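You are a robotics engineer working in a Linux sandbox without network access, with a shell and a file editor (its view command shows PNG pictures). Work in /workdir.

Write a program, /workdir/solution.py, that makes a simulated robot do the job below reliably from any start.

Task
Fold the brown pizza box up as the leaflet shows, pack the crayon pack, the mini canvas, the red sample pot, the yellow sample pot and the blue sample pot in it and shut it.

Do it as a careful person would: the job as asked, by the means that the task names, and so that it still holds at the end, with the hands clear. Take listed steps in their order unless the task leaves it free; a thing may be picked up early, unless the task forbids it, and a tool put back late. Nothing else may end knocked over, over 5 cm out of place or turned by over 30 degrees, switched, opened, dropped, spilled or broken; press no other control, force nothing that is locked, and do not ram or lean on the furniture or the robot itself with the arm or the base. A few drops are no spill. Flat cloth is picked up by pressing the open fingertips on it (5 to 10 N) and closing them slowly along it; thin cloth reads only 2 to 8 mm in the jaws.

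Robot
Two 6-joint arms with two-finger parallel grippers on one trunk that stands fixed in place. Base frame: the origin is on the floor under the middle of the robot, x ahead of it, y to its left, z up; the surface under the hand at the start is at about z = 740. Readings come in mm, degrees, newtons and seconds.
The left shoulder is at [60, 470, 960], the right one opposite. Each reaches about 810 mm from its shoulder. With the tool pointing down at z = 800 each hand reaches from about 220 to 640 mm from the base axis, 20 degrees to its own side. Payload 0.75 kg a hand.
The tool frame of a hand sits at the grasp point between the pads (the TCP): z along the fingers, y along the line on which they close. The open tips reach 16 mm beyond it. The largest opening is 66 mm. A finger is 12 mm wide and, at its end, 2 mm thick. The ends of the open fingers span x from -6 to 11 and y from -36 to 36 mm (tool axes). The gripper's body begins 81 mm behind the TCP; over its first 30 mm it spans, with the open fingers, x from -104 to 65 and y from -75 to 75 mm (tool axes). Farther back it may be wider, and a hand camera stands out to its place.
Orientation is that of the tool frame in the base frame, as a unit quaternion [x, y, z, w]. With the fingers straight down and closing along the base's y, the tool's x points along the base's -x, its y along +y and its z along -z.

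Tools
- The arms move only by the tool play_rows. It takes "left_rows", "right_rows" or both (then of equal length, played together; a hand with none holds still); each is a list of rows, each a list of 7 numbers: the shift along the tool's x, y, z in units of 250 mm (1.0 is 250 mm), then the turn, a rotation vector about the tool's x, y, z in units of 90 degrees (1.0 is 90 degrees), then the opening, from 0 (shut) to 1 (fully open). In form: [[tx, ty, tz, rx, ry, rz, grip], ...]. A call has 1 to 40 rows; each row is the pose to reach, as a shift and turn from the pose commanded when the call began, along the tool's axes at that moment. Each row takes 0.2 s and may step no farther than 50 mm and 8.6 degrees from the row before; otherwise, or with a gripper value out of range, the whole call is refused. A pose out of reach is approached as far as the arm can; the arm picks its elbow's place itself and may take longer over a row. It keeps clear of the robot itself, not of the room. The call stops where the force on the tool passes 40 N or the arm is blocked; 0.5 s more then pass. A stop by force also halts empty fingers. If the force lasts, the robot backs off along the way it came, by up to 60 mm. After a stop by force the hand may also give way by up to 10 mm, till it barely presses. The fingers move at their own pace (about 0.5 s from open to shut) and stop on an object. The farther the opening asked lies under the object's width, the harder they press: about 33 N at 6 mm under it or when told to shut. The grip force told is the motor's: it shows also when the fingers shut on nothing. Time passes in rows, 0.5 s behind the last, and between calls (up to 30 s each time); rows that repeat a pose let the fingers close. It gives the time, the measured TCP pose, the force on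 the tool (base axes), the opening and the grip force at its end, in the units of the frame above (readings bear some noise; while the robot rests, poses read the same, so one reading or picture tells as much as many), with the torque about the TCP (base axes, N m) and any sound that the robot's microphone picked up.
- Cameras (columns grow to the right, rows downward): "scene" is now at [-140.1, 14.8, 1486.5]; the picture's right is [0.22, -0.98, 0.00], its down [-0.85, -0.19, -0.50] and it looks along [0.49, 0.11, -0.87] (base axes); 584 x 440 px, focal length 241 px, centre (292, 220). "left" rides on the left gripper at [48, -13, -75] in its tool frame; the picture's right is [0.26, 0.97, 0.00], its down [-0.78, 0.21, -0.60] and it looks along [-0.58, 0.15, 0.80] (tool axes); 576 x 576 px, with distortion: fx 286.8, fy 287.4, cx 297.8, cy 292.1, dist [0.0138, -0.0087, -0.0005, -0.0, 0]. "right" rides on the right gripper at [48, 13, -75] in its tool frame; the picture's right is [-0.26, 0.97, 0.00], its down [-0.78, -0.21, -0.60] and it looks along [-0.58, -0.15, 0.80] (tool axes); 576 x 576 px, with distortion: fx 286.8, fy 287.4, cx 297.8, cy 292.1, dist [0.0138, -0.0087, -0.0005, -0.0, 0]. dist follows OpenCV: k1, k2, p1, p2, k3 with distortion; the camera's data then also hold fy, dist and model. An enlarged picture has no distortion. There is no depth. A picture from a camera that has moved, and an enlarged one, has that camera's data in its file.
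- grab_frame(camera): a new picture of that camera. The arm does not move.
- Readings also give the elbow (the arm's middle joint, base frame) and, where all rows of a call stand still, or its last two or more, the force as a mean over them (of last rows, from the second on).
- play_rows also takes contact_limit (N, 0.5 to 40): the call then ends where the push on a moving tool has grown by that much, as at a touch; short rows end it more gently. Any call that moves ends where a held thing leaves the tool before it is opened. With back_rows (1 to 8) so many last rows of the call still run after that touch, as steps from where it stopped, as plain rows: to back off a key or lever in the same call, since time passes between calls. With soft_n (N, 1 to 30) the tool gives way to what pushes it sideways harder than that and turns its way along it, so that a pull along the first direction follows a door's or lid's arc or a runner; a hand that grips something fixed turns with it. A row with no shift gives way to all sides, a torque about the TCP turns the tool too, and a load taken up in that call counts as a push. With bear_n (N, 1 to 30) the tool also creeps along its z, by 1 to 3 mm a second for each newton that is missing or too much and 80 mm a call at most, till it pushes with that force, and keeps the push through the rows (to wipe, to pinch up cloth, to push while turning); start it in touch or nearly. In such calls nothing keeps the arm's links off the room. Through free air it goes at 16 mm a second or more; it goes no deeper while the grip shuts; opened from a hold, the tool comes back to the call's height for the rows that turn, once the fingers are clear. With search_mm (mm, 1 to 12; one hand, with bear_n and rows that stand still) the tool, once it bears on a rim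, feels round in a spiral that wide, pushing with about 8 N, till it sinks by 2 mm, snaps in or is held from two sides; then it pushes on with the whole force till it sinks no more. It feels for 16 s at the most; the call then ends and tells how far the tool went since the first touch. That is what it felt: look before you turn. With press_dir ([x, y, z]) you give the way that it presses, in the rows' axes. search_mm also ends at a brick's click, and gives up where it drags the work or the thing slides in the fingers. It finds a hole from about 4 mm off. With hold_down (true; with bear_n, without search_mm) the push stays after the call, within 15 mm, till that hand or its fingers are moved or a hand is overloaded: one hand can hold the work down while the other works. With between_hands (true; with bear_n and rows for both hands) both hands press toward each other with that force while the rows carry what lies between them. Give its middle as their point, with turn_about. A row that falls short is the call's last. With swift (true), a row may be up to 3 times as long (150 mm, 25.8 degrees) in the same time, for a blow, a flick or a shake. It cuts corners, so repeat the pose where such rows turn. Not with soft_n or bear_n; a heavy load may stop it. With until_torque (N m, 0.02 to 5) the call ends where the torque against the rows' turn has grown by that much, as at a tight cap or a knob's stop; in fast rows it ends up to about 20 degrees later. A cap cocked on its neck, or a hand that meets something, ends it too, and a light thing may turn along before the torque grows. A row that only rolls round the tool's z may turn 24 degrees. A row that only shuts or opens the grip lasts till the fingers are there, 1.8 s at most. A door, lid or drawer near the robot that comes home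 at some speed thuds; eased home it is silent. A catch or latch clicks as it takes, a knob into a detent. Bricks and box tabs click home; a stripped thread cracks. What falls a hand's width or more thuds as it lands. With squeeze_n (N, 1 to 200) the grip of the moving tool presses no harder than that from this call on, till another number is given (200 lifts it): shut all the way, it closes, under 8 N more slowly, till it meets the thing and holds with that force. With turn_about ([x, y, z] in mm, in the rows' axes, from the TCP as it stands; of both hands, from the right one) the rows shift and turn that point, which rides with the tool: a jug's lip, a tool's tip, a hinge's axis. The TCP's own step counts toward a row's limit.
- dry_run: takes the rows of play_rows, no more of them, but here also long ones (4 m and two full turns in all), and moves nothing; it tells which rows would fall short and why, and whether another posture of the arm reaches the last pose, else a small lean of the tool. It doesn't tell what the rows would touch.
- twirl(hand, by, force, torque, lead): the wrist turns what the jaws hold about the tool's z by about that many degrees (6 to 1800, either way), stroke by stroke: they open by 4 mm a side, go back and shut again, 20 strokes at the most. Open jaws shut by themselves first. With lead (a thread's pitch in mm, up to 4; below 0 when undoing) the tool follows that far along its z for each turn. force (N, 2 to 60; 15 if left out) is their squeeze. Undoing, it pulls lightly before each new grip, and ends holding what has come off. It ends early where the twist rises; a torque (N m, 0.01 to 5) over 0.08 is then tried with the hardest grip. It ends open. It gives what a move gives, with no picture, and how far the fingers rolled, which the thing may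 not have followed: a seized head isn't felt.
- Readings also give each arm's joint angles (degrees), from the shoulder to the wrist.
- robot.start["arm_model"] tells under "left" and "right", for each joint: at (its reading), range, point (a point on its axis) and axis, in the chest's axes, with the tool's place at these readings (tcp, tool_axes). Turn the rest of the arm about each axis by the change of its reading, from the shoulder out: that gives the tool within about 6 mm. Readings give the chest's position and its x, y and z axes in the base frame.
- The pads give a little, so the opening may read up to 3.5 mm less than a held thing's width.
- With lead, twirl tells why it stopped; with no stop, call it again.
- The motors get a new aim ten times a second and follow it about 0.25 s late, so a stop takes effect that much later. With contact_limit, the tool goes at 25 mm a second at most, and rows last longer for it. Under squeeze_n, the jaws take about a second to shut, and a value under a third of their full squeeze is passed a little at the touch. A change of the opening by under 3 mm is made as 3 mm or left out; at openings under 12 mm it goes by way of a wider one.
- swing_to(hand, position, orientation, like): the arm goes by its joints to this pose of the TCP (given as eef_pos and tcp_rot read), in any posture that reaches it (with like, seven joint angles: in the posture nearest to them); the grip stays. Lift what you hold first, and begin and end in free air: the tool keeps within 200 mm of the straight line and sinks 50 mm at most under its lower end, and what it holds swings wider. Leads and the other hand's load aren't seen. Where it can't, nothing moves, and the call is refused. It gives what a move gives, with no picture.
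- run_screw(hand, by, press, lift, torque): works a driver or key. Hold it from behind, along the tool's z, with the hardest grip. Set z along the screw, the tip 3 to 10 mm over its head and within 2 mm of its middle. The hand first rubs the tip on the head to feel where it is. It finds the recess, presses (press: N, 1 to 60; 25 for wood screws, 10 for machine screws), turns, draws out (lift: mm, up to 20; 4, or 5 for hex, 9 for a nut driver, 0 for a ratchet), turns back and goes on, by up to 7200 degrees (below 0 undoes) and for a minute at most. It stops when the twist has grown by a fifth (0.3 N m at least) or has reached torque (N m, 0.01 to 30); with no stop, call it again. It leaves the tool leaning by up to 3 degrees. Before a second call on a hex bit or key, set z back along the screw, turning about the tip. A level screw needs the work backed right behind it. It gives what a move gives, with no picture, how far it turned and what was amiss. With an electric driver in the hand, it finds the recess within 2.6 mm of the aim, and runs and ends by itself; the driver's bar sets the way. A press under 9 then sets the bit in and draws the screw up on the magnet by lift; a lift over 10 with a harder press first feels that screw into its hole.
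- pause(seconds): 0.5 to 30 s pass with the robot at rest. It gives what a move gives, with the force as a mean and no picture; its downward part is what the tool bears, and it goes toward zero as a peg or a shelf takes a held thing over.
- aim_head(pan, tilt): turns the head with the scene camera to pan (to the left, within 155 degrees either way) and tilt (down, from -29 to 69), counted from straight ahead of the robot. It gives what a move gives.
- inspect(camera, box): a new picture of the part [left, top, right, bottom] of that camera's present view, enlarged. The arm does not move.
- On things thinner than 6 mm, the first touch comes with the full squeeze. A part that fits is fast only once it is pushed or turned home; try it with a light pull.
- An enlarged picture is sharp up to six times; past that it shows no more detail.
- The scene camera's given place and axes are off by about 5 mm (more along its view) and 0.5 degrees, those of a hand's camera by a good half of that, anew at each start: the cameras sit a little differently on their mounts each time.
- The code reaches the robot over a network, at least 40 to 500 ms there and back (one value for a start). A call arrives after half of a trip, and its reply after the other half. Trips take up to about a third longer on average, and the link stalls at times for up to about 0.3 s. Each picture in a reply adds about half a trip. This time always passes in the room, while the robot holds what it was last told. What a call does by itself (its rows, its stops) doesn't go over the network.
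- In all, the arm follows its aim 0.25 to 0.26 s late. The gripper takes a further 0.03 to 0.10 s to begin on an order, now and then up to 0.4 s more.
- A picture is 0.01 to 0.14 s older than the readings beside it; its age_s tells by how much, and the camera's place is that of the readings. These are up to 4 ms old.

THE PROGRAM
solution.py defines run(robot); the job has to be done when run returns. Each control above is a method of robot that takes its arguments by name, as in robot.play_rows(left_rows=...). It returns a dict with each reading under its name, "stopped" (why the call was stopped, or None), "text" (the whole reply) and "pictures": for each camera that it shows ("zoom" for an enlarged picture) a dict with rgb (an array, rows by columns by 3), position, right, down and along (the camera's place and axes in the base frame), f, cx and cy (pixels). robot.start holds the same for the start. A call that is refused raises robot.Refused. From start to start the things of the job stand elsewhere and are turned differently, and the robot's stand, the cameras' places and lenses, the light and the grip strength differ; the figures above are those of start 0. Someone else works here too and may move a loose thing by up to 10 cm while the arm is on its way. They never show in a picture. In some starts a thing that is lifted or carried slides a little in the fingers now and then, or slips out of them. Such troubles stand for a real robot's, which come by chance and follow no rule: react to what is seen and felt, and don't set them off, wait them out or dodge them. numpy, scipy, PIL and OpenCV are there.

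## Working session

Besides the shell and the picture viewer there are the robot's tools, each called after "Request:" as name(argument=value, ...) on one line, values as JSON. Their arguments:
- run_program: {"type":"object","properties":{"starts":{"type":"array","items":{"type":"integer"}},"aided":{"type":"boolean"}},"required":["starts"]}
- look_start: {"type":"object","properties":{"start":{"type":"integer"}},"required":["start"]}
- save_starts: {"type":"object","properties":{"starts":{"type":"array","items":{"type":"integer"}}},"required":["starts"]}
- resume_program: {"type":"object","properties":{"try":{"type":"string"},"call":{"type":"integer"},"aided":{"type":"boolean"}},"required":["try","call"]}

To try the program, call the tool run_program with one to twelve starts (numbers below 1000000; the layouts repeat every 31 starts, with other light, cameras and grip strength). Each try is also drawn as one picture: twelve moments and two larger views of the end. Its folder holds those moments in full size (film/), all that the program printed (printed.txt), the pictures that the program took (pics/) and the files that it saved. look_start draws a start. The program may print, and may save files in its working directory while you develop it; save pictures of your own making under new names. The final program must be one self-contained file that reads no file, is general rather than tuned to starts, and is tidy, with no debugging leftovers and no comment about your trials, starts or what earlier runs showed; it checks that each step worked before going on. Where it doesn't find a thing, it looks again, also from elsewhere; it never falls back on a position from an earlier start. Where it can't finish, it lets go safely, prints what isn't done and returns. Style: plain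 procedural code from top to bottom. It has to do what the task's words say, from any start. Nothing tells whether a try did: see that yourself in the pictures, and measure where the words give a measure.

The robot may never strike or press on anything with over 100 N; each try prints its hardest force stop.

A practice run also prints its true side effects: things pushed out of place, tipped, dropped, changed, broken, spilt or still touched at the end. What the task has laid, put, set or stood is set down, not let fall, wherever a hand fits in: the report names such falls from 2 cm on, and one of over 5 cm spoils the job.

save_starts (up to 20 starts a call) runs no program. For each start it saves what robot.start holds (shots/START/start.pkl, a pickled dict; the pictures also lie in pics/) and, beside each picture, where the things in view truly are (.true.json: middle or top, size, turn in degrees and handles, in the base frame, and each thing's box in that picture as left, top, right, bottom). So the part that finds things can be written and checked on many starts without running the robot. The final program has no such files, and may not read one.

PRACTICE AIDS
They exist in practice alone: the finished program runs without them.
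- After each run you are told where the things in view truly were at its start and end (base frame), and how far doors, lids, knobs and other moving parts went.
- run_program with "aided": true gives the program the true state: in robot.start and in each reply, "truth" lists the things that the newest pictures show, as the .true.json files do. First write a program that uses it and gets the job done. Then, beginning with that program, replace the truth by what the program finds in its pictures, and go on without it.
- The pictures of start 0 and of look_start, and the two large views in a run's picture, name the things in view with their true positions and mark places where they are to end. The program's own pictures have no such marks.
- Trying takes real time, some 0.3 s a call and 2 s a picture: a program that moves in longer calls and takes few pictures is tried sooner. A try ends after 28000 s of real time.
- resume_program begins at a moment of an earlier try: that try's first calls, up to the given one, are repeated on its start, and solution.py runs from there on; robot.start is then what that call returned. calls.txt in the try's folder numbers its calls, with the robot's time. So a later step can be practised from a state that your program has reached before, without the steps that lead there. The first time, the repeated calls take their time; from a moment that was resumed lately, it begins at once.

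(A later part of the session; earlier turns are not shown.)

```bash
cd /workdir && cat src/a_base.py src/b_move.py src/j_main.py src/dbg.py
```

```text
"""Fold the pizza box up as its leaflet shows, pack the five things in it and shut it.

Lengths are in mm, angles in degrees, forces in N. In the box's frame u runs across the box, away from the
robot, v runs from the front wall to the lid, and z counts from the table.
"""
import collections
import functools
import re

import cv2
import numpy as np
from numpy.linalg import norm
from scipy.spatial import ConvexHull, cKDTree
from scipy.spatial.transform import Rotation

HANDS = ('left', 'right')
SIDE = {'left': -1, 'right': 1}
TABLE = 740.0
U, V, UP = np.eye(3)
DOWN = np.diag([-1., 1., -1.])
S = {}


class Hitch(Exception):
    """A try at a step went wrong; the step may be tried again."""


class GiveUp(Exception):
    """The job cannot be finished."""


# ---------------------------------------------------------------- geometry

def vec(*a):
    return np.array(a, float)


def sin(a):
    return np.sin(np.radians(a))


def cos(a):
    return np.cos(np.radians(a))


def unit(v):
    v = np.asarray(v, float)
    return v / norm(v)


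def turn(rotvec):
    """Rotation matrix of a rotation vector given in degrees."""
    return cv2.Rodrigues(np.radians(np.asarray(rotvec, float)))[0]


def turn_of(R):
    return np.degrees(Rotation.from_matrix(R).as_rotvec())


def rx(a):
    c, s = cos(a), sin(a)
    return np.array([[1, 0, 0], [0, c, -s], [0, s, c]])


def ry(a):
    c, s = cos(a), sin(a)
    return np.array([[c, 0, s], [0, 1, 0], [-s, 0, c]])


def rz(a):
    c, s = cos(a), sin(a)
    return np.array([[c, -s, 0], [s, c, 0], [0, 0, 1]])


def heading(v):
    return np.degrees(np.arctan2(v[1], v[0]))


def wrap(a):
    return (a + 180) % 360 - 180


def frame(z, y):
    """Tool axes with the fingers along z, closing as nearly as possible along y."""
    z = unit(z)
    x = unit(np.cross(y, z))
    return np.c_[x, np.cross(z, x), z]


# ---------------------------------------------------------------- arm model

LIMITS = np.array([[-175, 175], [-104, 70], [2, 178], [-175, 175], [-105, 126], [-175, 175]], float)
FLANGE = np.array([[0, 0, 1], [0, 1, 0], [-1, 0, 0.]])
STIFFNESS = vec(2.6, 3.5, 5.5, 1.3, 2.4, 1.0)
UPPER_ARM, FOREARM, HAND = vec(60, 0, 300), 300., 200.


def shoulder(hand):
    return vec(60, -470 * SIDE[hand], 960)


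def chain(hand, q):
    """A point and the axis of each joint, and the TCP's place and axes."""
    s, sh = SIDE[hand], shoulder(hand)
    R1 = rz(s * q[0])
    R2 = R1 @ ry(q[1])
    R3 = R2 @ ry(q[2] - 90)
    R4 = R3 @ rx(s * q[3])
    R5 = R4 @ ry(q[4])
    R6 = R5 @ rx(s * q[5])
    elbow = sh + R2 @ UPPER_ARM
    wrist = elbow + R3[:, 0] * FOREARM
    axes = np.array([s * UP, R1[:, 1], R1[:, 1], s * R3[:, 0], R4[:, 1], s * R5[:, 0]])
    return np.array([sh, sh, elbow, wrist, wrist, wrist]), axes, wrist + HAND * R6[:, 0], R6 @ FLANGE


def forward(hand, q):
    return chain(hand, q)[2:]


def inverse(hand, p, R, flip=False):
    """Joint angles (elbow up) for a TCP pose, or None beyond the arm's length."""
    s = SIDE[hand]
    d = p - HAND * R[:, 2] - shoulder(hand)
    r, a = np.hypot(d[0], d[1]), norm(UPPER_ARM)
    far = np.hypot(r, d[2])
    c = (a * a + far * far - FOREARM ** 2) / (2 * a * far)
    if abs(c) > 1:
        return None
    rise = np.arctan2(d[2], r) + np.arccos(c)
    q1 = np.degrees(np.arctan2(UPPER_ARM[2], UPPER_ARM[0]) - rise)
    pitch = -np.degrees(np.arctan2(d[2] - a * np.sin(rise), r - a * np.cos(rise)))
    M = (rz(heading(d)) @ ry(pitch)).T @ R @ FLANGE.T
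    f = -1 if flip else 1
    return vec(s * heading(d), q1, pitch - q1 + 90,
               s * np.degrees(np.arctan2(f * M[1, 0], -f * M[2, 0])),
               f * np.degrees(np.arccos(np.clip(M[0, 0], -1, 1))),
               s * np.degrees(np.arctan2(f * M[0, 1], f * M[0, 2])))


def joint_room(q):
    return -99. if q is None else min((q - LIMITS[:, 0]).min(), (LIMITS[:, 1] - q).min())


def reach_left(hand, p, R, push=0.):
    """How much farther the wrist could be from the shoulder at this pose, while the hand presses down with a push."""
    wrist = p - HAND * R[:, 2] - shoulder(hand)
    return (norm(UPPER_ARM) + FOREARM) * cos(max(11.4, 10.5 + 0.16 * push - wrist[2] / 10)) - norm(wrist)


def friction_band(hand, q):
    """Middle and half width of the lead that the command needs over each joint to move it."""
    points, axes, p, R = chain(hand, q)
    lever = -np.cross(p - 120 * R[:, 2] - points, UP)
    lever = (lever * axes).sum(1) / 300
    middle = vec(0, -0.13 - 0.90 * lever[1], -0.2 * lever[2], -2.4 * lever[3], -0.07 - 1.2 * lever[4], 0)
    return middle, vec(0.18, 0.62 + 0.34 * abs(lever[1]), 0.42, 0.2, 0.27, 0.2)


# ---------------------------------------------------------------- motion

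def call(name, **args):
    reply = getattr(S['robot'], name)(**args)
    if 'left_eef_pos' in reply:
        S['now'] = reply
    S['heard'] += str(reply.get('heard') or '')
    hook(name, reply)
    return reply


def read_pose(hand):
    now = S['now']
    return np.array(now[hand + '_eef_pos'], float), Rotation.from_quat(now[hand + '_tcp_rot']).as_matrix()


def read_joints(hand):
    told = np.delete(np.array(S['now'][hand + '_joint angles'], float), 2)
    finer = inverse(hand, *read_pose(hand), told[4] < 0)
    return finer if finer is not None and abs(finer - told).max() < 0.5 else told


def joints(hand):
    """The joint angles as they are believed truly to be."""
    return read_joints(hand) + S['offset'][hand]


def pose(hand):
    return forward(hand, joints(hand))


def aim(hand):
    return forward(hand, S['aim'][hand])


def opening(hand):
    return S['now'][hand + '_grip_width']


def begin(robot):
    S.update(robot=robot, now=robot.start, heard='', things={}, leaflet=None, load=None, pinned={},
             offset={h: np.zeros(6) for h in HANDS}, mount={c: np.zeros(6) for c in HANDS + ('scene',)})
    S.update(aim={h: joints(h) for h in HANDS}, lean={h: np.zeros(6) for h in HANDS},
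             push={h: np.zeros(3) for h in HANDS}, command={h: read_pose(h) for h in HANDS},
             grip={h: min(66., opening(h)) for h in HANDS})


def command_for(hand, q, lean, push):
    """The pose to command so that the joints stand at q while the fingertips exert the push."""
    middle, half = friction_band(hand, q)
    points, axes, p, R = chain(hand, q)
    torque = (np.cross(p + 16 * R[:, 2] - points, push) * axes).sum(1) / 1000
    return forward(hand, q - S['offset'][hand] + middle + half * lean + torque / STIFFNESS)


def trace(hand, way, step=15.):
    """Joint angles, openings and pushes along straight lines through (place, axes, opening, push) points."""
    q, grip, push = S['aim'][hand], S['grip'][hand], S['push'][hand]
    p0, R0 = forward(hand, q)
    track = []
    for point in way:
        p, R, g, f = [old if new is None else new
                      for old, new in zip((p0, R0, grip, np.zeros(3)), tuple(point) + (None,) * 3)]
        swing = turn_of(R0.T @ R)
        n = max(1, int(np.ceil(max(norm(p - p0) / step, norm(swing) / min(5.5, step / 2.5), norm(f - push) / 6) - 1e-6)))
        for t in np.arange(1, n + 1) / n:
            new = inverse(hand, p0 + t * (p - p0), R0 @ turn(t * swing), q[4] < 0)
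            if joint_room(new) < 0 or abs(new - q).max() > 40:
                raise Hitch('the %s arm cannot follow its way' % hand)
            q = new
            track.append((q, grip + t * (g - grip), push + t * (f - push)))
        p0, R0, grip, push = p, R, g, f
    return track


def commands(hand, track, length, rest):
    """Poses to command along a joint track: each joint is led by its friction, and the fingers, being quicker, follow a row later."""
    q, lean = S['aim'][hand], S['lean'][hand]
    track = track + [track[-1]] * (length - len(track) + (2 if rest else 0))
    grips = [S['grip'][hand]] + [grip for _, grip, _ in track]
    result = []
    for i, ((new, _, push), grip) in enumerate(zip(track, grips)):
        lean = np.clip(lean + (new - q) / 0.12, -1, 1) * (i < length + 1)
        q = new
        result.append(command_for(hand, q, lean, push) + (grip, q, lean, push))
    return result


def rows_to(hand, poses):
    p0, R0 = S['command'][hand]
    return [np.r_[R0.T @ (p - p0) / 250, turn_of(R0.T @ R) / 90, np.clip(g / 66, 0, 1)].tolist() for p, R, g, *_ in poses]


def settle(hand):
    """Command the hand's aim as an absolute pose."""
    q = S['aim'][hand]
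    place, axes = command_for(hand, q, S['lean'][hand], S['push'][hand])
    try:
        call('swing_to', hand=hand, position=place.tolist(), orientation=Rotation.from_matrix(axes).as_quat().tolist(),
             like=np.insert(q - S['offset'][hand], 2, 0).tolist())
        S['command'][hand] = place, axes
    except S['robot'].Refused as refusal:
        log('  REFUSED', str(refusal)[:200])
        stay(hand)
        S['command'][hand] = read_pose(hand)


def stay(hand):
    S['aim'][hand], S['lean'][hand], S['push'][hand] = joints(hand), np.zeros(6), np.zeros(3)


def play(tracks, rest=True, **options):
    """Play joint tracks, one for each hand named."""
    length = max(len(t) for t in tracks.values())
    todo = {h: commands(h, t, length, rest) for h, t in tracks.items()}
    while any(todo.values()):
        count = min(40, *map(len, todo.values()))
        try:
            reply = call('play_rows', **{h + '_rows': rows_to(h, todo[h][:count]) for h in todo}, **options)
        except S['robot'].Refused as refusal:
            for h in todo:
                settle(h)
            raise Hitch(str(refusal))
        why = reply['stopped'] or ('out of reach' if 'out of reach' in reply['text'] else '')
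        row = re.search(r'row (\d+)', why)
        done = min(count, max(1, int(row.group(1)))) if row else count
        for h in todo:
            p, R, S['grip'][h], S['aim'][h], S['lean'][h], S['push'][h] = todo[h][done - 1]
            S['command'][h] = p, R
            todo[h] = todo[h][done:]
        if why:
            harmless = 'held thing' in why and S['load'] is None
            for h in HANDS:
                if h in todo and not harmless:
                    stay(h)
                settle(h)
            if not harmless:
                raise Hitch(why)


def move(hand, *way, step=15., **options):
    play({hand: trace(hand, way, step)}, **options)


# ---------------------------------------------------------------- the job

def pack_one():
    """Pack the next thing that can be packed, or else bring one to hand. Gives whether all are in."""
    observe()
    refresh_things()
    names = [name for name in THINGS if not is_packed(name)]
    if names and not any(carry(name, lambda hand: places_in_box(name), CARD, 66) for name in names):
        room = room_left_by([('lid', box_place())])
        if not any(move_aside(name, room, room) for name in names):
            raise Hitch('the %s cannot be gripped' % names[0])
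    return all(is_packed(name) for name in THINGS)


def let_go():
    S['load'] = None
    for hand in HANDS:
        try:
            lift_off(hand)
        except Hitch:
            pass


def insist(step, what, action, *args, tries=6):
    """Do a step till its action reports that it is done."""
    for _ in range(tries):
        try:
            make_room(step)
            log('STEP', step)
            if action(*args):
                return
        except Hitch as hitch:
            log('HITCH', step, hitch)
            let_go()
            observe()
    raise GiveUp(what)


def get_ready():
    for hand in HANDS:
        S['aim'][hand] = inverse(hand, *PARK[hand])
        settle(hand)
    for attempt in range(3):
        try:
            return calibrate()
        except Hitch as hitch:
            log('HITCH', hitch)
            for hand in HANDS:
                park(hand)
    raise GiveUp('the cameras do not agree on where the box lies')


def run(robot):
    begin(robot)
    hook('', robot.start)
    try:
        get_ready()
        for name in ('far side', 'near side'):
            insist(name, 'the %s does not stand' % name, fold, name)
        for name in EARS:
            insist(name, 'the %s is not folded in' % name, fold_ear, name)
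        insist('front', 'the front wall does not stand', raise_front)
        insist('roll', 'the front wall is not locked', roll_front)
        for name in ('far wing', 'near wing', 'flap'):
            insist(name, 'the lid\'s %s does not stand' % name, fold, name)
        insist('back', 'the back wall does not come up', raise_back)
        insist('pack', 'not all things are packed', pack_one, tries=16)
        insist('lid', 'the lid does not stay shut', shut_lid)
        for hand in HANDS:
            park(hand)
        observe('lid')
        log('DONE')
    except (GiveUp, Hitch) as trouble:
        log('GAVE UP', trouble)
        let_go()
        print('Not done:', trouble)


import pickle, builtins, time, inspect
np.set_printoptions(precision=1, suppress=True, linewidth=250)
_LOG = []
def _f(x):
    if isinstance(x, dict): return '{' + ' '.join(f'{k}={_f(v)}' for k, v in x.items()) + '}'
    if isinstance(x, (tuple, list)): return '(' + ' '.join(str(_f(v)) for v in x) + ')'
    if isinstance(x, float): return round(float(x), 2 if abs(x) < 2 else 1)
    if isinstance(x, np.ndarray): return '[' + ' '.join(f'{v:.1f}' for v in x.ravel()) + ']'
    return x
def log(*a):
    if not _LOG: _LOG.append(open('log.txt', 'a'))
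    builtins.print(f"#{S.get('calls',0)} {S['now']['time_s']:.0f}s", *[_f(x) for x in a], file=_LOG[0], flush=True)
TRUE = {'front': 'front wall', 'top': 'wall top', 'inner': 'inner wall', 'back': 'back wall', 'lid': 'lid', 'flap': 'lid flap'}
for _e, _t in (('near', 'left'), ('far', 'right')):
    TRUE.update({_e + ' side': _t + ' side', _e + ' front ear': _t + ' front ear', _e + ' back ear': _t + ' back ear', _e + ' wing': _t + ' lid wing'})
def hook(name, r):
    S['calls'] = S.get('calls', 0) + 1
    if r.get('truth'):
        S['truth'] = {t['name'].replace('brown pizza box', 'box'): t for t in r['truth']}
        S.setdefault('all', {}).update(S['truth'])
    if r.get('truth') and name:
        T = S['all']; last = S.setdefault('last', {}); now = {n: T['box ' + t]['now'] for n, t in TRUE.items() if 'box ' + t in T}
        if 'box' in T: now.update(x=T['box']['centre'][0], y=T['box']['centre'][1], yaw=T['box']['yaw'], tilt=T['box'].get('tilt', 0), z=T['box']['centre'][2])
        ch = {k: v for k, v in now.items() if abs(v - last.get(k, v)) > (2 if k in TRUE else 0.9)}
        last.update({k: v for k, v in now.items() if k in ch or k not in last})
        fr = [f for f in inspect.stack(0)[2:8] if f.function not in ('play', 'move', 'call', 'settle', 'grab', 'enlarge')]
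        if ch or name == 'play_rows':
            builtins.print(f"#{S['calls']} {name[:4]} {fr[0].function if fr else ''}", _f(ch), file=open('trace.txt', 'a'))
    if r.get('stopped'): log('  STOP', r['stopped'][:110])
    for l in r.get('text', '').split('\n'):
        if any(w in l for w in ('sound', 'heard', 'out of reach', 'click', 'thud', 'kept', 'short')): log('  >>', l[:200])
    for c, pic in (r.get('pictures') or {}).items():
        if name:
            pic = dict(pic, rgb=cv2.imencode('.jpg', np.asarray(pic['rgb'], np.uint8), [1, 96])[1])
            pickle.dump(dict(pic=pic, r={k: v for k, v in S['now'].items() if k not in ('pictures', 'truth')}, truth=S.get('truth'), all=S.get('all'),
                             S={k: v for k, v in S.items() if k not in ('robot', 'now', 'whole', 'truth', 'all')}), open(f"v{S['calls']:04d}_{c}.pkl", 'wb'))
def st(h, tag=''):
    p, R = pose(h); a, A = aim(h); r = S['now']
    log(' ', tag, h[0], 'err', p - a, 'tipz', p[2] + 16 * R[2, 2] - TABLE, 'F', np.array(r[h + '_ft_force']), 'g', r[h + '_grip_width'])
def note(before, box, loose, share, stray):
    T = S.get('all', {}); b = T.get('box'); true = lambda n: T.get('box ' + TRUE[n], {}).get('now')
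    log('  see', vec(box['x'], box['y'], box['yaw']), 'share', share, 'stray' * bool(stray), b and vec(box['x'] - b['centre'][0], box['y'] - b['centre'][1], box['yaw'] - b['yaw']),
        {n: (float(box.get(n, 0)), true(n)) for n in TRUE if n in loose or true(n) is not None and abs(true(n) - box.get(n, 0)) > 5})

_play = play
def play(tracks, *a, **k):
    try: _play(tracks, *a, **k)
    finally:
        Q = rz(S.get('box', {}).get('yaw', 0))
        builtins.print('      ', *[f"{h[0]} tip {_f(in_box(pose(h)[0] + 16 * pose(h)[1][:, 2])) if 'box' in S else ''} err {_f((pose(h)[0] + 16 * pose(h)[1][:, 2] - aim(h)[0] - 16 * aim(h)[1][:, 2]) @ Q)} F {_f(np.array(S['now'][h + '_ft_force']) @ Q)} g {opening(h)}" for h in tracks], file=open('trace.txt', 'a'))
def restore(robot, folder, number):
    import glob
    begin(robot)
    d = pickle.load(open(glob.glob(f'/workdir/runs/{folder}/v{number:04d}_*.pkl')[0], 'rb')); S.update(d['S']); S['all'] = d.get('all') or {}
    S['whole'] = grab('scene')
```

```bash
cd /workdir && cat src/g_fold.py
```

```text
# ---------------------------------------------------------------- fingertips on the card

PINS = {  # hand, place on the card, heading and angle of the fingers' lean, force
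    'near half of the base': ('right', (-45, -25), 70, 30, 26),
    'far half of the base': ('right', (38, -25), 80, 32, 26),
    'base from the front': ('right', (0, -75), 64, 30, 26),
    'base from the back': ('left', (0, 52), -90, 25, 21),
    'front of the base': ('left', (35, -57), -82, 30, 22),
    'near half of the lid': ('right', (-10, 165), 70, 30, 24),
    'far half of the lid': ('right', (20, 165), 64, 36, 24)}


def tip(point, R, side=0, gap=0., push=(0, 0, 0)):
    """The way point that puts a fingertip (side -1 or 1; 0 for midway) at a point, all given in the box's frame."""
    Q = rz(S['box']['yaw'])
    return at_box(point) - Q @ R @ vec(3, side * gap / 2, 16), Q @ R, gap, Q @ vec(*push)


def tip_now(hand, side):
    p, R = pose(hand)
    return in_box(p + R @ vec(3, side * opening(hand) / 2, 16))


def leaning(toward, angle):
    """The turn that makes upright fingers point that much toward a level direction."""
    return turn(np.cross(UP, toward) * -angle)


def raised(point, height):
    return (point[0] + height * UP,) + tuple(point[1:3])


def angle_of(name):
    return S['box'].get(name, 0.)


def check_unmoved():
    if observe() > 12:
        raise Hitch('the box has been moved')


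def pin_way(name):
    """The way down to a pin, with the lean turned aside where the wrist would otherwise come straight."""
    hand, at, toward, tilt, force = PINS[name]
    for aside in (0, 14, 28, 42):
        way = rz(toward + aside * SIDE[hand]) @ U
        R = leaning(way, tilt) @ frame(-UP, way * SIDE[hand])
        points = [tip((*at, z), R, push=-f * UP) for z, f in ((70, 0), (12, 0), (-1, 0), (-1, force))]
        if all(q is None or q[4] > 10 for q in (inverse(hand, *point[:2]) for point in points)):
            break
    return points


def pin(name):
    """Hold the card down on the table with one hand's shut fingers."""
    hand = PINS[name][0]
    if S['pinned'].get(hand) != name:
        park(HANDS[hand == 'left'])
        lift_off(hand)
        travel(hand, *pin_way(name)[0])
        check_unmoved()
        move(hand, *pin_way(name)[1:], step=8, squeeze_n=200)
        S['pinned'][hand] = name
        st(hand, 'pin')
    check_unmoved()


def steer(hand, point, most=10.):
    """Go to a point against a load, learning the push that it takes."""
    p, R, gap, push = point
    for _ in range(3):
        move(hand, (p, R, gap, push), step=6)
        at, axes = pose(hand)
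        miss = p + 16 * R[:, 2] - at - 16 * axes[:, 2]
        if norm(miss) < 2:
            return
        push = push + 0.6 * miss
        push *= min(1, most / norm(push))


def lead_along(hand, way):
    """Aim where the hand is, with the joints' friction taken up for a motion this way."""
    S['aim'][hand] = joints(hand)
    p, R = aim(hand)
    ahead = inverse(hand, p + way, R)
    if ahead is not None:
        S['lean'][hand] = np.clip((ahead - S['aim'][hand]) / 0.02, -1, 1)


# ---------------------------------------------------------------- sides, wings and flap

# A flat panel is first lifted by a point of its edge that is in line with the pin, so that the card does not twist
# away. The finger presses into the edge with one corner, the one that lies lowest as the hand leans along the edge.
# The panel is then bent over at a point of its crease where the hands are clear of each other.
Fold = collections.namedtuple('Fold', 'hand pin edge into inner_finger corner skew crease inward length overbend least')
FOLDS = {
    'far side': Fold('left', 'near half of the base', (142.3, 10), -U, 1, V, 24, (91, 65), -U, 51.3, 152, 78),
    'near side': Fold('left', 'far half of the base', (-142.3, 10), U, -1, V, 14, (-91, 70), U, 51.3, 152, 78),
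    'front': Fold('right', 'front of the base', (-90.5, -135), U, -1, -V, 9, (0, -94.6), V, 52, None, 35),
    'far wing': Fold('left', 'near half of the lid', (131.5, 210), -U, 1, V, 22, (87.5, 275), -U, 44, 162, 86),
    'near wing': Fold('left', 'far half of the lid', (-131.5, 215), U, -1, V, 9, (-87.5, 280), U, 44, 162, 86),
    'flap': Fold('left', 'far half of the lid', (20, 373), -V, -1, -U, 5, (0, 328.8), -V, 44.2, 105, 45)}


def fold_axes(f, lean):
    return leaning(f.into, lean) @ leaning(-f.corner, f.skew) @ frame(-UP, f.inner_finger * f.into)


def edge_way(f):
    """Down to the table just outside a panel's edge."""
    R = turn(np.cross(f.corner, f.into) * 10) @ fold_axes(f, 8)
    return [tip(vec(*f.edge, z) - 4.5 * f.into, R, -f.inner_finger, 66, -down * UP) for z, down in ((70, 0), (12, 0), (4, 0), (-1, 4))]


def lift_by_edge(f):
    """Feel along the table for a flat panel's edge, press on that and swing it up, so that it stays ajar."""
    Q, outer, edge = rz(S['box']['yaw']), -f.inner_finger, vec(*f.edge, 0)
    travel(f.hand, *edge_way(f)[0])
    move(f.hand, *edge_way(f)[1:], step=10)
    felt, force = [tip_now(f.hand, outer)], 9.5
    for _ in range(5):
        lead_along(f.hand, Q @ f.into)
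        move(f.hand, pose(f.hand) + (66, Q @ (force * f.into - 5 * UP)), step=3)
        felt.append(tip_now(f.hand, outer))
        if (felt[-1] - felt[-2]) @ f.into < 0.6:
            if (edge - felt[-1]) @ f.into < 3:
                break
            force += 2
    log('feel', *[vec((p - edge) @ f.into, p[2]).round(1) for p in felt])
    lead_along(f.hand, Q @ f.into)
    R, arm = Q.T @ pose(f.hand)[1], f.inward * ((edge + 6 * f.corner - vec(*f.crease, 0)) @ f.inward)
    way = [tip(felt[-1], R, outer, 66, 9 * f.into - 6 * UP)] * 2
    for angle in (5, 14, 25, 37, 49, 60)[:6 if f.overbend else 5]:
        swing = turn(np.cross(UP, f.inward) * angle)
        way.append(tip(felt[-1] - arm + swing @ arm, R, outer, 66, swing @ (9 * f.into + 1.5 * UP)))
    move(f.hand, *way, step=12)
    p, R = pose(f.hand)
    move(f.hand, (p + Q @ (8 * UP - 12 * f.into), R), (p + Q @ (40 * UP - 25 * f.into), R))


def bend_way(f, start):
    """From outside a panel that stands ajar by this angle, in under its edge and over with it."""
    def at(x, z, lean=0, push=(0, 0)):
        return tip(vec(*f.crease, z) + x * f.inward, fold_axes(f, lean), -f.inner_finger, 66, push[0] * f.inward + push[1] * UP)
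    start, r = min(start, 50), f.length - (14 if f.overbend < 155 else 10)
    under = min(f.length * sin(start) + 1, 14)
    marks = [(-f.length - 6, 70, 6), (-f.length - 6, 14, 6), (-f.length - 6, f.length * sin(start) - under, 6, (0, -3 * (under < 14)))]
    for a in (start, start, *np.arange(start + 8, 51, 8)):
        push = 5 * cos(a), -5 * sin(a) - 2 * (a == start and under < 14)
        marks.append((-f.length * cos(a), f.length * sin(a) - under, 6, push))
    marks += [(-r * cos(a), r * sin(a) + 1, 0, (0, -3 * (a > 120))) for a in (70, 90, *np.linspace(min(115, f.overbend), f.overbend, 3))]
    marks += [(min(0.6, -cos(f.overbend)) * r, 0.85 * r), (-25, r + 2), (-30, 110)]
    return [at(*mark) for mark in marks]


def fold(name):
    """Raise a panel and bend it over so far that it springs back to where it should stand."""
    f = FOLDS[name]
    pin(f.pin)
    if angle_of(name) < 8:
        lift_by_edge(f)
        observe(name, hand=f.hand)
        if angle_of(name) < 4:
            return False
    if angle_of(name) > 0.7 * f.least:
        f = f._replace(overbend=min(f.overbend + 6, 166))
    way = bend_way(f, angle_of(name))
    travel(f.hand, *way[0])
    move(f.hand, way[1])
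    move(f.hand, *way[2:-3], step=7)
    steer(f.hand, way[-4])
    call('pause', seconds=2)
    move(f.hand, *way[-3:], step=10)
    observe(name, hand=f.hand)
    return angle_of(name) >= f.least


# ---------------------------------------------------------------- ears

EARS = {'%s %s ear' % (END[end], wall): (end, side) for wall, side in (('back', 1), ('front', -1)) for end in (FAR, NEAR)}
EAR_PIN = {1: 'base from the front', -1: 'base from the back'}


def ear_way(name, start=-27, depth=22):
    """One fingertip sweeps the ear round till it stands across the box; the other then bends it on into the box."""
    end, wall = EARS[name]
    side = -end * wall
    R = leaning(-wall * V, 22) @ frame(-UP, wall * U)
    marks = [(-1, start, -45, 66, 75), (-1, start, -45, 66, 13), (-1, 0, -47, 66, 13), (-1, 18, -43, 60, 13), (-1, 32, -29, 50, 13),
             (-1, 36, -10, 40, 13), (-1, 27, 3, 40, 13), (-1, 27, 3, 14, 13), (1, 39, -10, 14, 13), (1, 39, -10, 56, 13),
             (1, 40, 12, 47, 13), (1, 32, 30, 36, 13),
             (1, depth, 40, depth + 1.5, 13), (1, 32, 30, 40, 13), (1, 42, 12, 50, 13), (1, 42, -12, 55, 13), (1, 42, -12, 55, 105)]
    return [tip((end * (91 - x), wall * (92.2 - y), z), R, finger * side, gap) for finger, x, y, gap, z in marks]


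def fold_ear(name):
    hand = 'left' if EARS[name][1] == 1 else 'right'
    pin(EAR_PIN[EARS[name][1]])
    way = ear_way(name, -27 if angle_of(name) < 15 else -14, 22 if angle_of(name) < 50 else 17)
    travel(hand, *way[0])
    for point, step in zip(way[1:13], (12, 8, 8, 8, 8, 6, 4, 6, 3, 6, 6, 6)):
        move(hand, point, step=step)
    call('pause', seconds=3)
    move(hand, *way[13:], step=12)
    observe(name, PANELS[name][0], hand=hand)
    return angle_of(name) >= 75


# ---------------------------------------------------------------- the front wall

def front_tip(finger, x, z, gap, tilt, push=(0, 0)):
    """The inner (1) or outer (-1) fingertip x inward of the front wall's crease."""
    return tip((0, x - 94.6, z), leaning(V, tilt) @ frame(-UP, V), finger, gap, (0, *push))


def wall_way():
    marks = ((-116, 90, 40), (-114, 6, 40), (-97, 14, 40), (-85, 38, 40), (-62, 55, 40), (-35, 52, 30), (-2, 40, 15), (-40, 45, 15), (-70, 120, 15))
    return [front_tip(-1, x, z, 66, tilt) for x, z, tilt in marks]


def roll_way(begun=False):
    """The outer finger backs the front wall while the inner one draws the tongue over and down inside it."""
    if begun:
        marks = [(-30, 125, 50, 35), (-30, 64, 50, 35), (10, 66, 50, 35)]
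    else:
        marks = [(-95, 125, 40, 40), (-90, 60, 40, 40), (-60, 78, 40, 40), (-30, 94, 40, 40), (-5, 99, 40, 40), (10, 96, 40, 40, (2, -1)),
                 (18, 88, 40, 40, (2, -3)), (21, 77, 40, 40, (1, -3)), (21, 66, 38, 40, (0, -5)), (21, 58, 35, 40, (0, -5)), (21, 53, 33, 40, (0, -5))]
    marks += [(36, 54, 50, 35, (0, -3)), (44, 40, 54, 25, (0, -3)), (40, 25, 47, 15, (0, -3)), (32, 14, 37, 6, (0, -3)), (25, 7, 29, 0, (0, -3)),
              (16, 7, 18, 0, (0, -1)), (9, 8, 10, 0), (5.5, 8, 3, 0), (5.5, 7, 6, 0, (0, -15)), (15, 14, 25, 0), (15, 100, 25, 0)]
    return [front_tip(1, *mark) for mark in marks]


def ridge_way():
    return [tip((0, -91.6, z), frame(-UP, -U), push=-force * UP) for z, force in ((100, 0), (57, 0), (53.5, 5), (53.5, 18), (58, 0), (120, 0))]


def raise_front():
    """Lift the front wall ajar by its edge, get a finger under its tongue and stand it up."""
    if angle_of('front') < 7:
        pin(FOLDS['front'].pin)
        lift_by_edge(FOLDS['front'])
        observe('front', hand='right')
        if angle_of('front') < 6:
            return False
    pin('base from the back')
    way = wall_way()
    travel('right', *way[0])
    for point in way[1:7]:
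        move('right', point, step=10)
    call('pause', seconds=2)
    move('right', *way[7:])
    observe('front', hand='right')
    return angle_of('front') > FOLDS['front'].least


def roll_front():
    """Roll the tongue over the front ears and press its tabs home."""
    pin('base from the back')
    S['heard'] = ''
    way = roll_way(angle_of('top') + angle_of('inner') > 50)
    travel('right', *way[0])
    for point in way[1:]:
        move('right', point, step=6 if point is not way[-1] else 15, squeeze_n=200)
    S['box'].update(front=90., top=88., inner=92.)
    observe('front', hand='right')
    if angle_of('front') < 80:
        S['box'].update(top=55., inner=40.)
        observe('front', 'inner', 'top', hand='right')
        return False
    S['box'].update({name: 90. for name in ('front', 'top', 'inner', 'near side', 'far side', 'near front ear', 'far front ear')})
    for _ in range(2):
        way = ridge_way()
        travel('right', *way[0])
        move('right', *way[1:4], step=8)
        move('right', *way[4:])
        if 'click' in S['heard']:
            return True
    return False


# ---------------------------------------------------------------- back wall and lid

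BACK_CREASE = vec(0, 94.6, 0)


def front_grip_way():
    R = frame(-UP, V)
    return [tip((0, -92.2, z), R, 0, gap, -force * UP) for z, gap, force in ((90, 30, 0), (30, 30, 0), (30, 0, 0), (30, 0, 10))]


def wing_grip(angle, gap, back=0.):
    """The fingers about the near wing, with the back wall and the lid swung up by an angle."""
    swing, R = turn(U * angle), leaning(-V, 28) @ frame(-UP, -U)
    return tip(BACK_CREASE + swing @ (vec(-87.5, 170, 15) - back * R[:, 2]), swing @ R, 0, gap)


def behind(x, z):
    """The left hand's shut fingers, coming from behind the box, x ahead of the back wall's crease."""
    return tip(BACK_CREASE + vec(0, -x, z), leaning(-V, 48) @ frame(-UP, -U))


def under_lid(angle):
    return behind(-205 * cos(angle) - 5 * sin(angle), 205 * sin(angle) - 5 * cos(angle))


def on_lid(angle, along):
    return behind(along * sin(angle) - 3 * cos(angle), 53 + along * cos(angle) + 3 * sin(angle))


def backstop_way():
    return [tip((0, v, z), leaning(V, 45) @ frame(-UP, U), 0, 66) for v, z in ((-140, 90), (-115, 35), (-100, 35))]


def cage(slope, along, under, forward_push=0., down=0.):
    """One fingertip lies on the lid, which is open by the slope; the other is along it and under it, at the flap."""
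    ahead, below = vec(0, -cos(slope), sin(slope)), vec(0, -sin(slope), -cos(slope))
    upper, lower = 147 * ahead - below, along * ahead + under * below
    R = frame(np.cross(upper - lower, U), upper - lower)
    return tip(BACK_CREASE + 53 * UP + lower, R, -1, min(66, norm(upper - lower)), (0, forward_push, -down))


def tuck_way():
    return [cage(*mark) for mark in ((22, 192, 27), (21, 177, 28, 2), (16, 177, 28, 2), (12, 178, 27, 2, 1), (8, 179, 20, 1, 2),
                                     (7, 200, 15, 0, 2), (3, 208, 2, 0, 2), (-1.5, 210, -6, 0, 4))]


def raise_back():
    """Stand the back wall up with the lid on it; it then sinks back halfway."""
    park('left')
    lift_off('right')
    travel('right', *front_grip_way()[0])
    check_unmoved()
    for point in front_grip_way()[1:]:
        move('right', point, squeeze_n=200)
    observe()
    if angle_of('back') < 15:
        travel('left', *wing_grip(0, 50, 80))
        move('left', wing_grip(0, 50))
        move('left', wing_grip(0, 0), squeeze_n=200)
        move('left', *[wing_grip(a, 0) for a in range(10, 71, 10)])
        call('pause', seconds=1)
        move('left', *[wing_grip(a, 0) for a in (60, 50, 40, 30, 24)])
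        move('left', wing_grip(24, 50))
        move('left', wing_grip(24, 50, 70))
        observe('back')
    if angle_of('back') > 9:
        travel('left', *behind(-300, 170))
        move('left', behind(-300, 20), behind(-205, 20), *[under_lid(a) for a in (20, 30, 50, 70, 86, 94)])
        call('pause', seconds=1)
        move('left', *[under_lid(a) for a in (70, 55, 38, 24)], behind(-300, 60), behind(-310, 170), step=12)
    park('right')
    observe('back', 'lid')
    return angle_of('back') > 17


def shut_lid():
    """The left hand brings the lid down against the right; the right takes it over and tucks the flap in."""
    park('left')
    lift_off('right')
    observe('back', 'lid')
    travel('right', *backstop_way()[0])
    move('right', *backstop_way()[1:])
    travel('left', *behind(-300, 170))
    move('left', behind(-300, 50), under_lid(18), *[under_lid(a) for a in (30, 45, 55, 70, 86)], on_lid(15, 150))
    for angle, along in ((30, 140), (40, 125), (50, 110), (60, 95), (67, 85)):
        move('left', on_lid(angle, along), step=8)
    S['box'].update(back=90., lid=65.)
    move('right', *backstop_way()[1::-1], raised(backstop_way()[0], 60))
    observe('lid', 'flap')
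    travel('right', *raised(cage(23, 214, 27), 60))
    move('right', raised(cage(23, 214, 27), 30), cage(23, 208, 27), step=8)
    move('left', behind(40, 110), behind(-20, 80), behind(-15, 38), behind(-2, 38), step=10)
    observe('lid')
    for point in tuck_way():
        move('right', point, step=5)
        st('right', 'tuck')
    move('right', raised(pose('right'), 15), step=5)
    move('right', raised(pose('right'), 80))
    move('left', behind(-30, 38), behind(-50, 120))
    S['box'].update(back=90., lid=90., flap=88.)
    observe('lid', hand='right')
    return angle_of('lid') > 86
```

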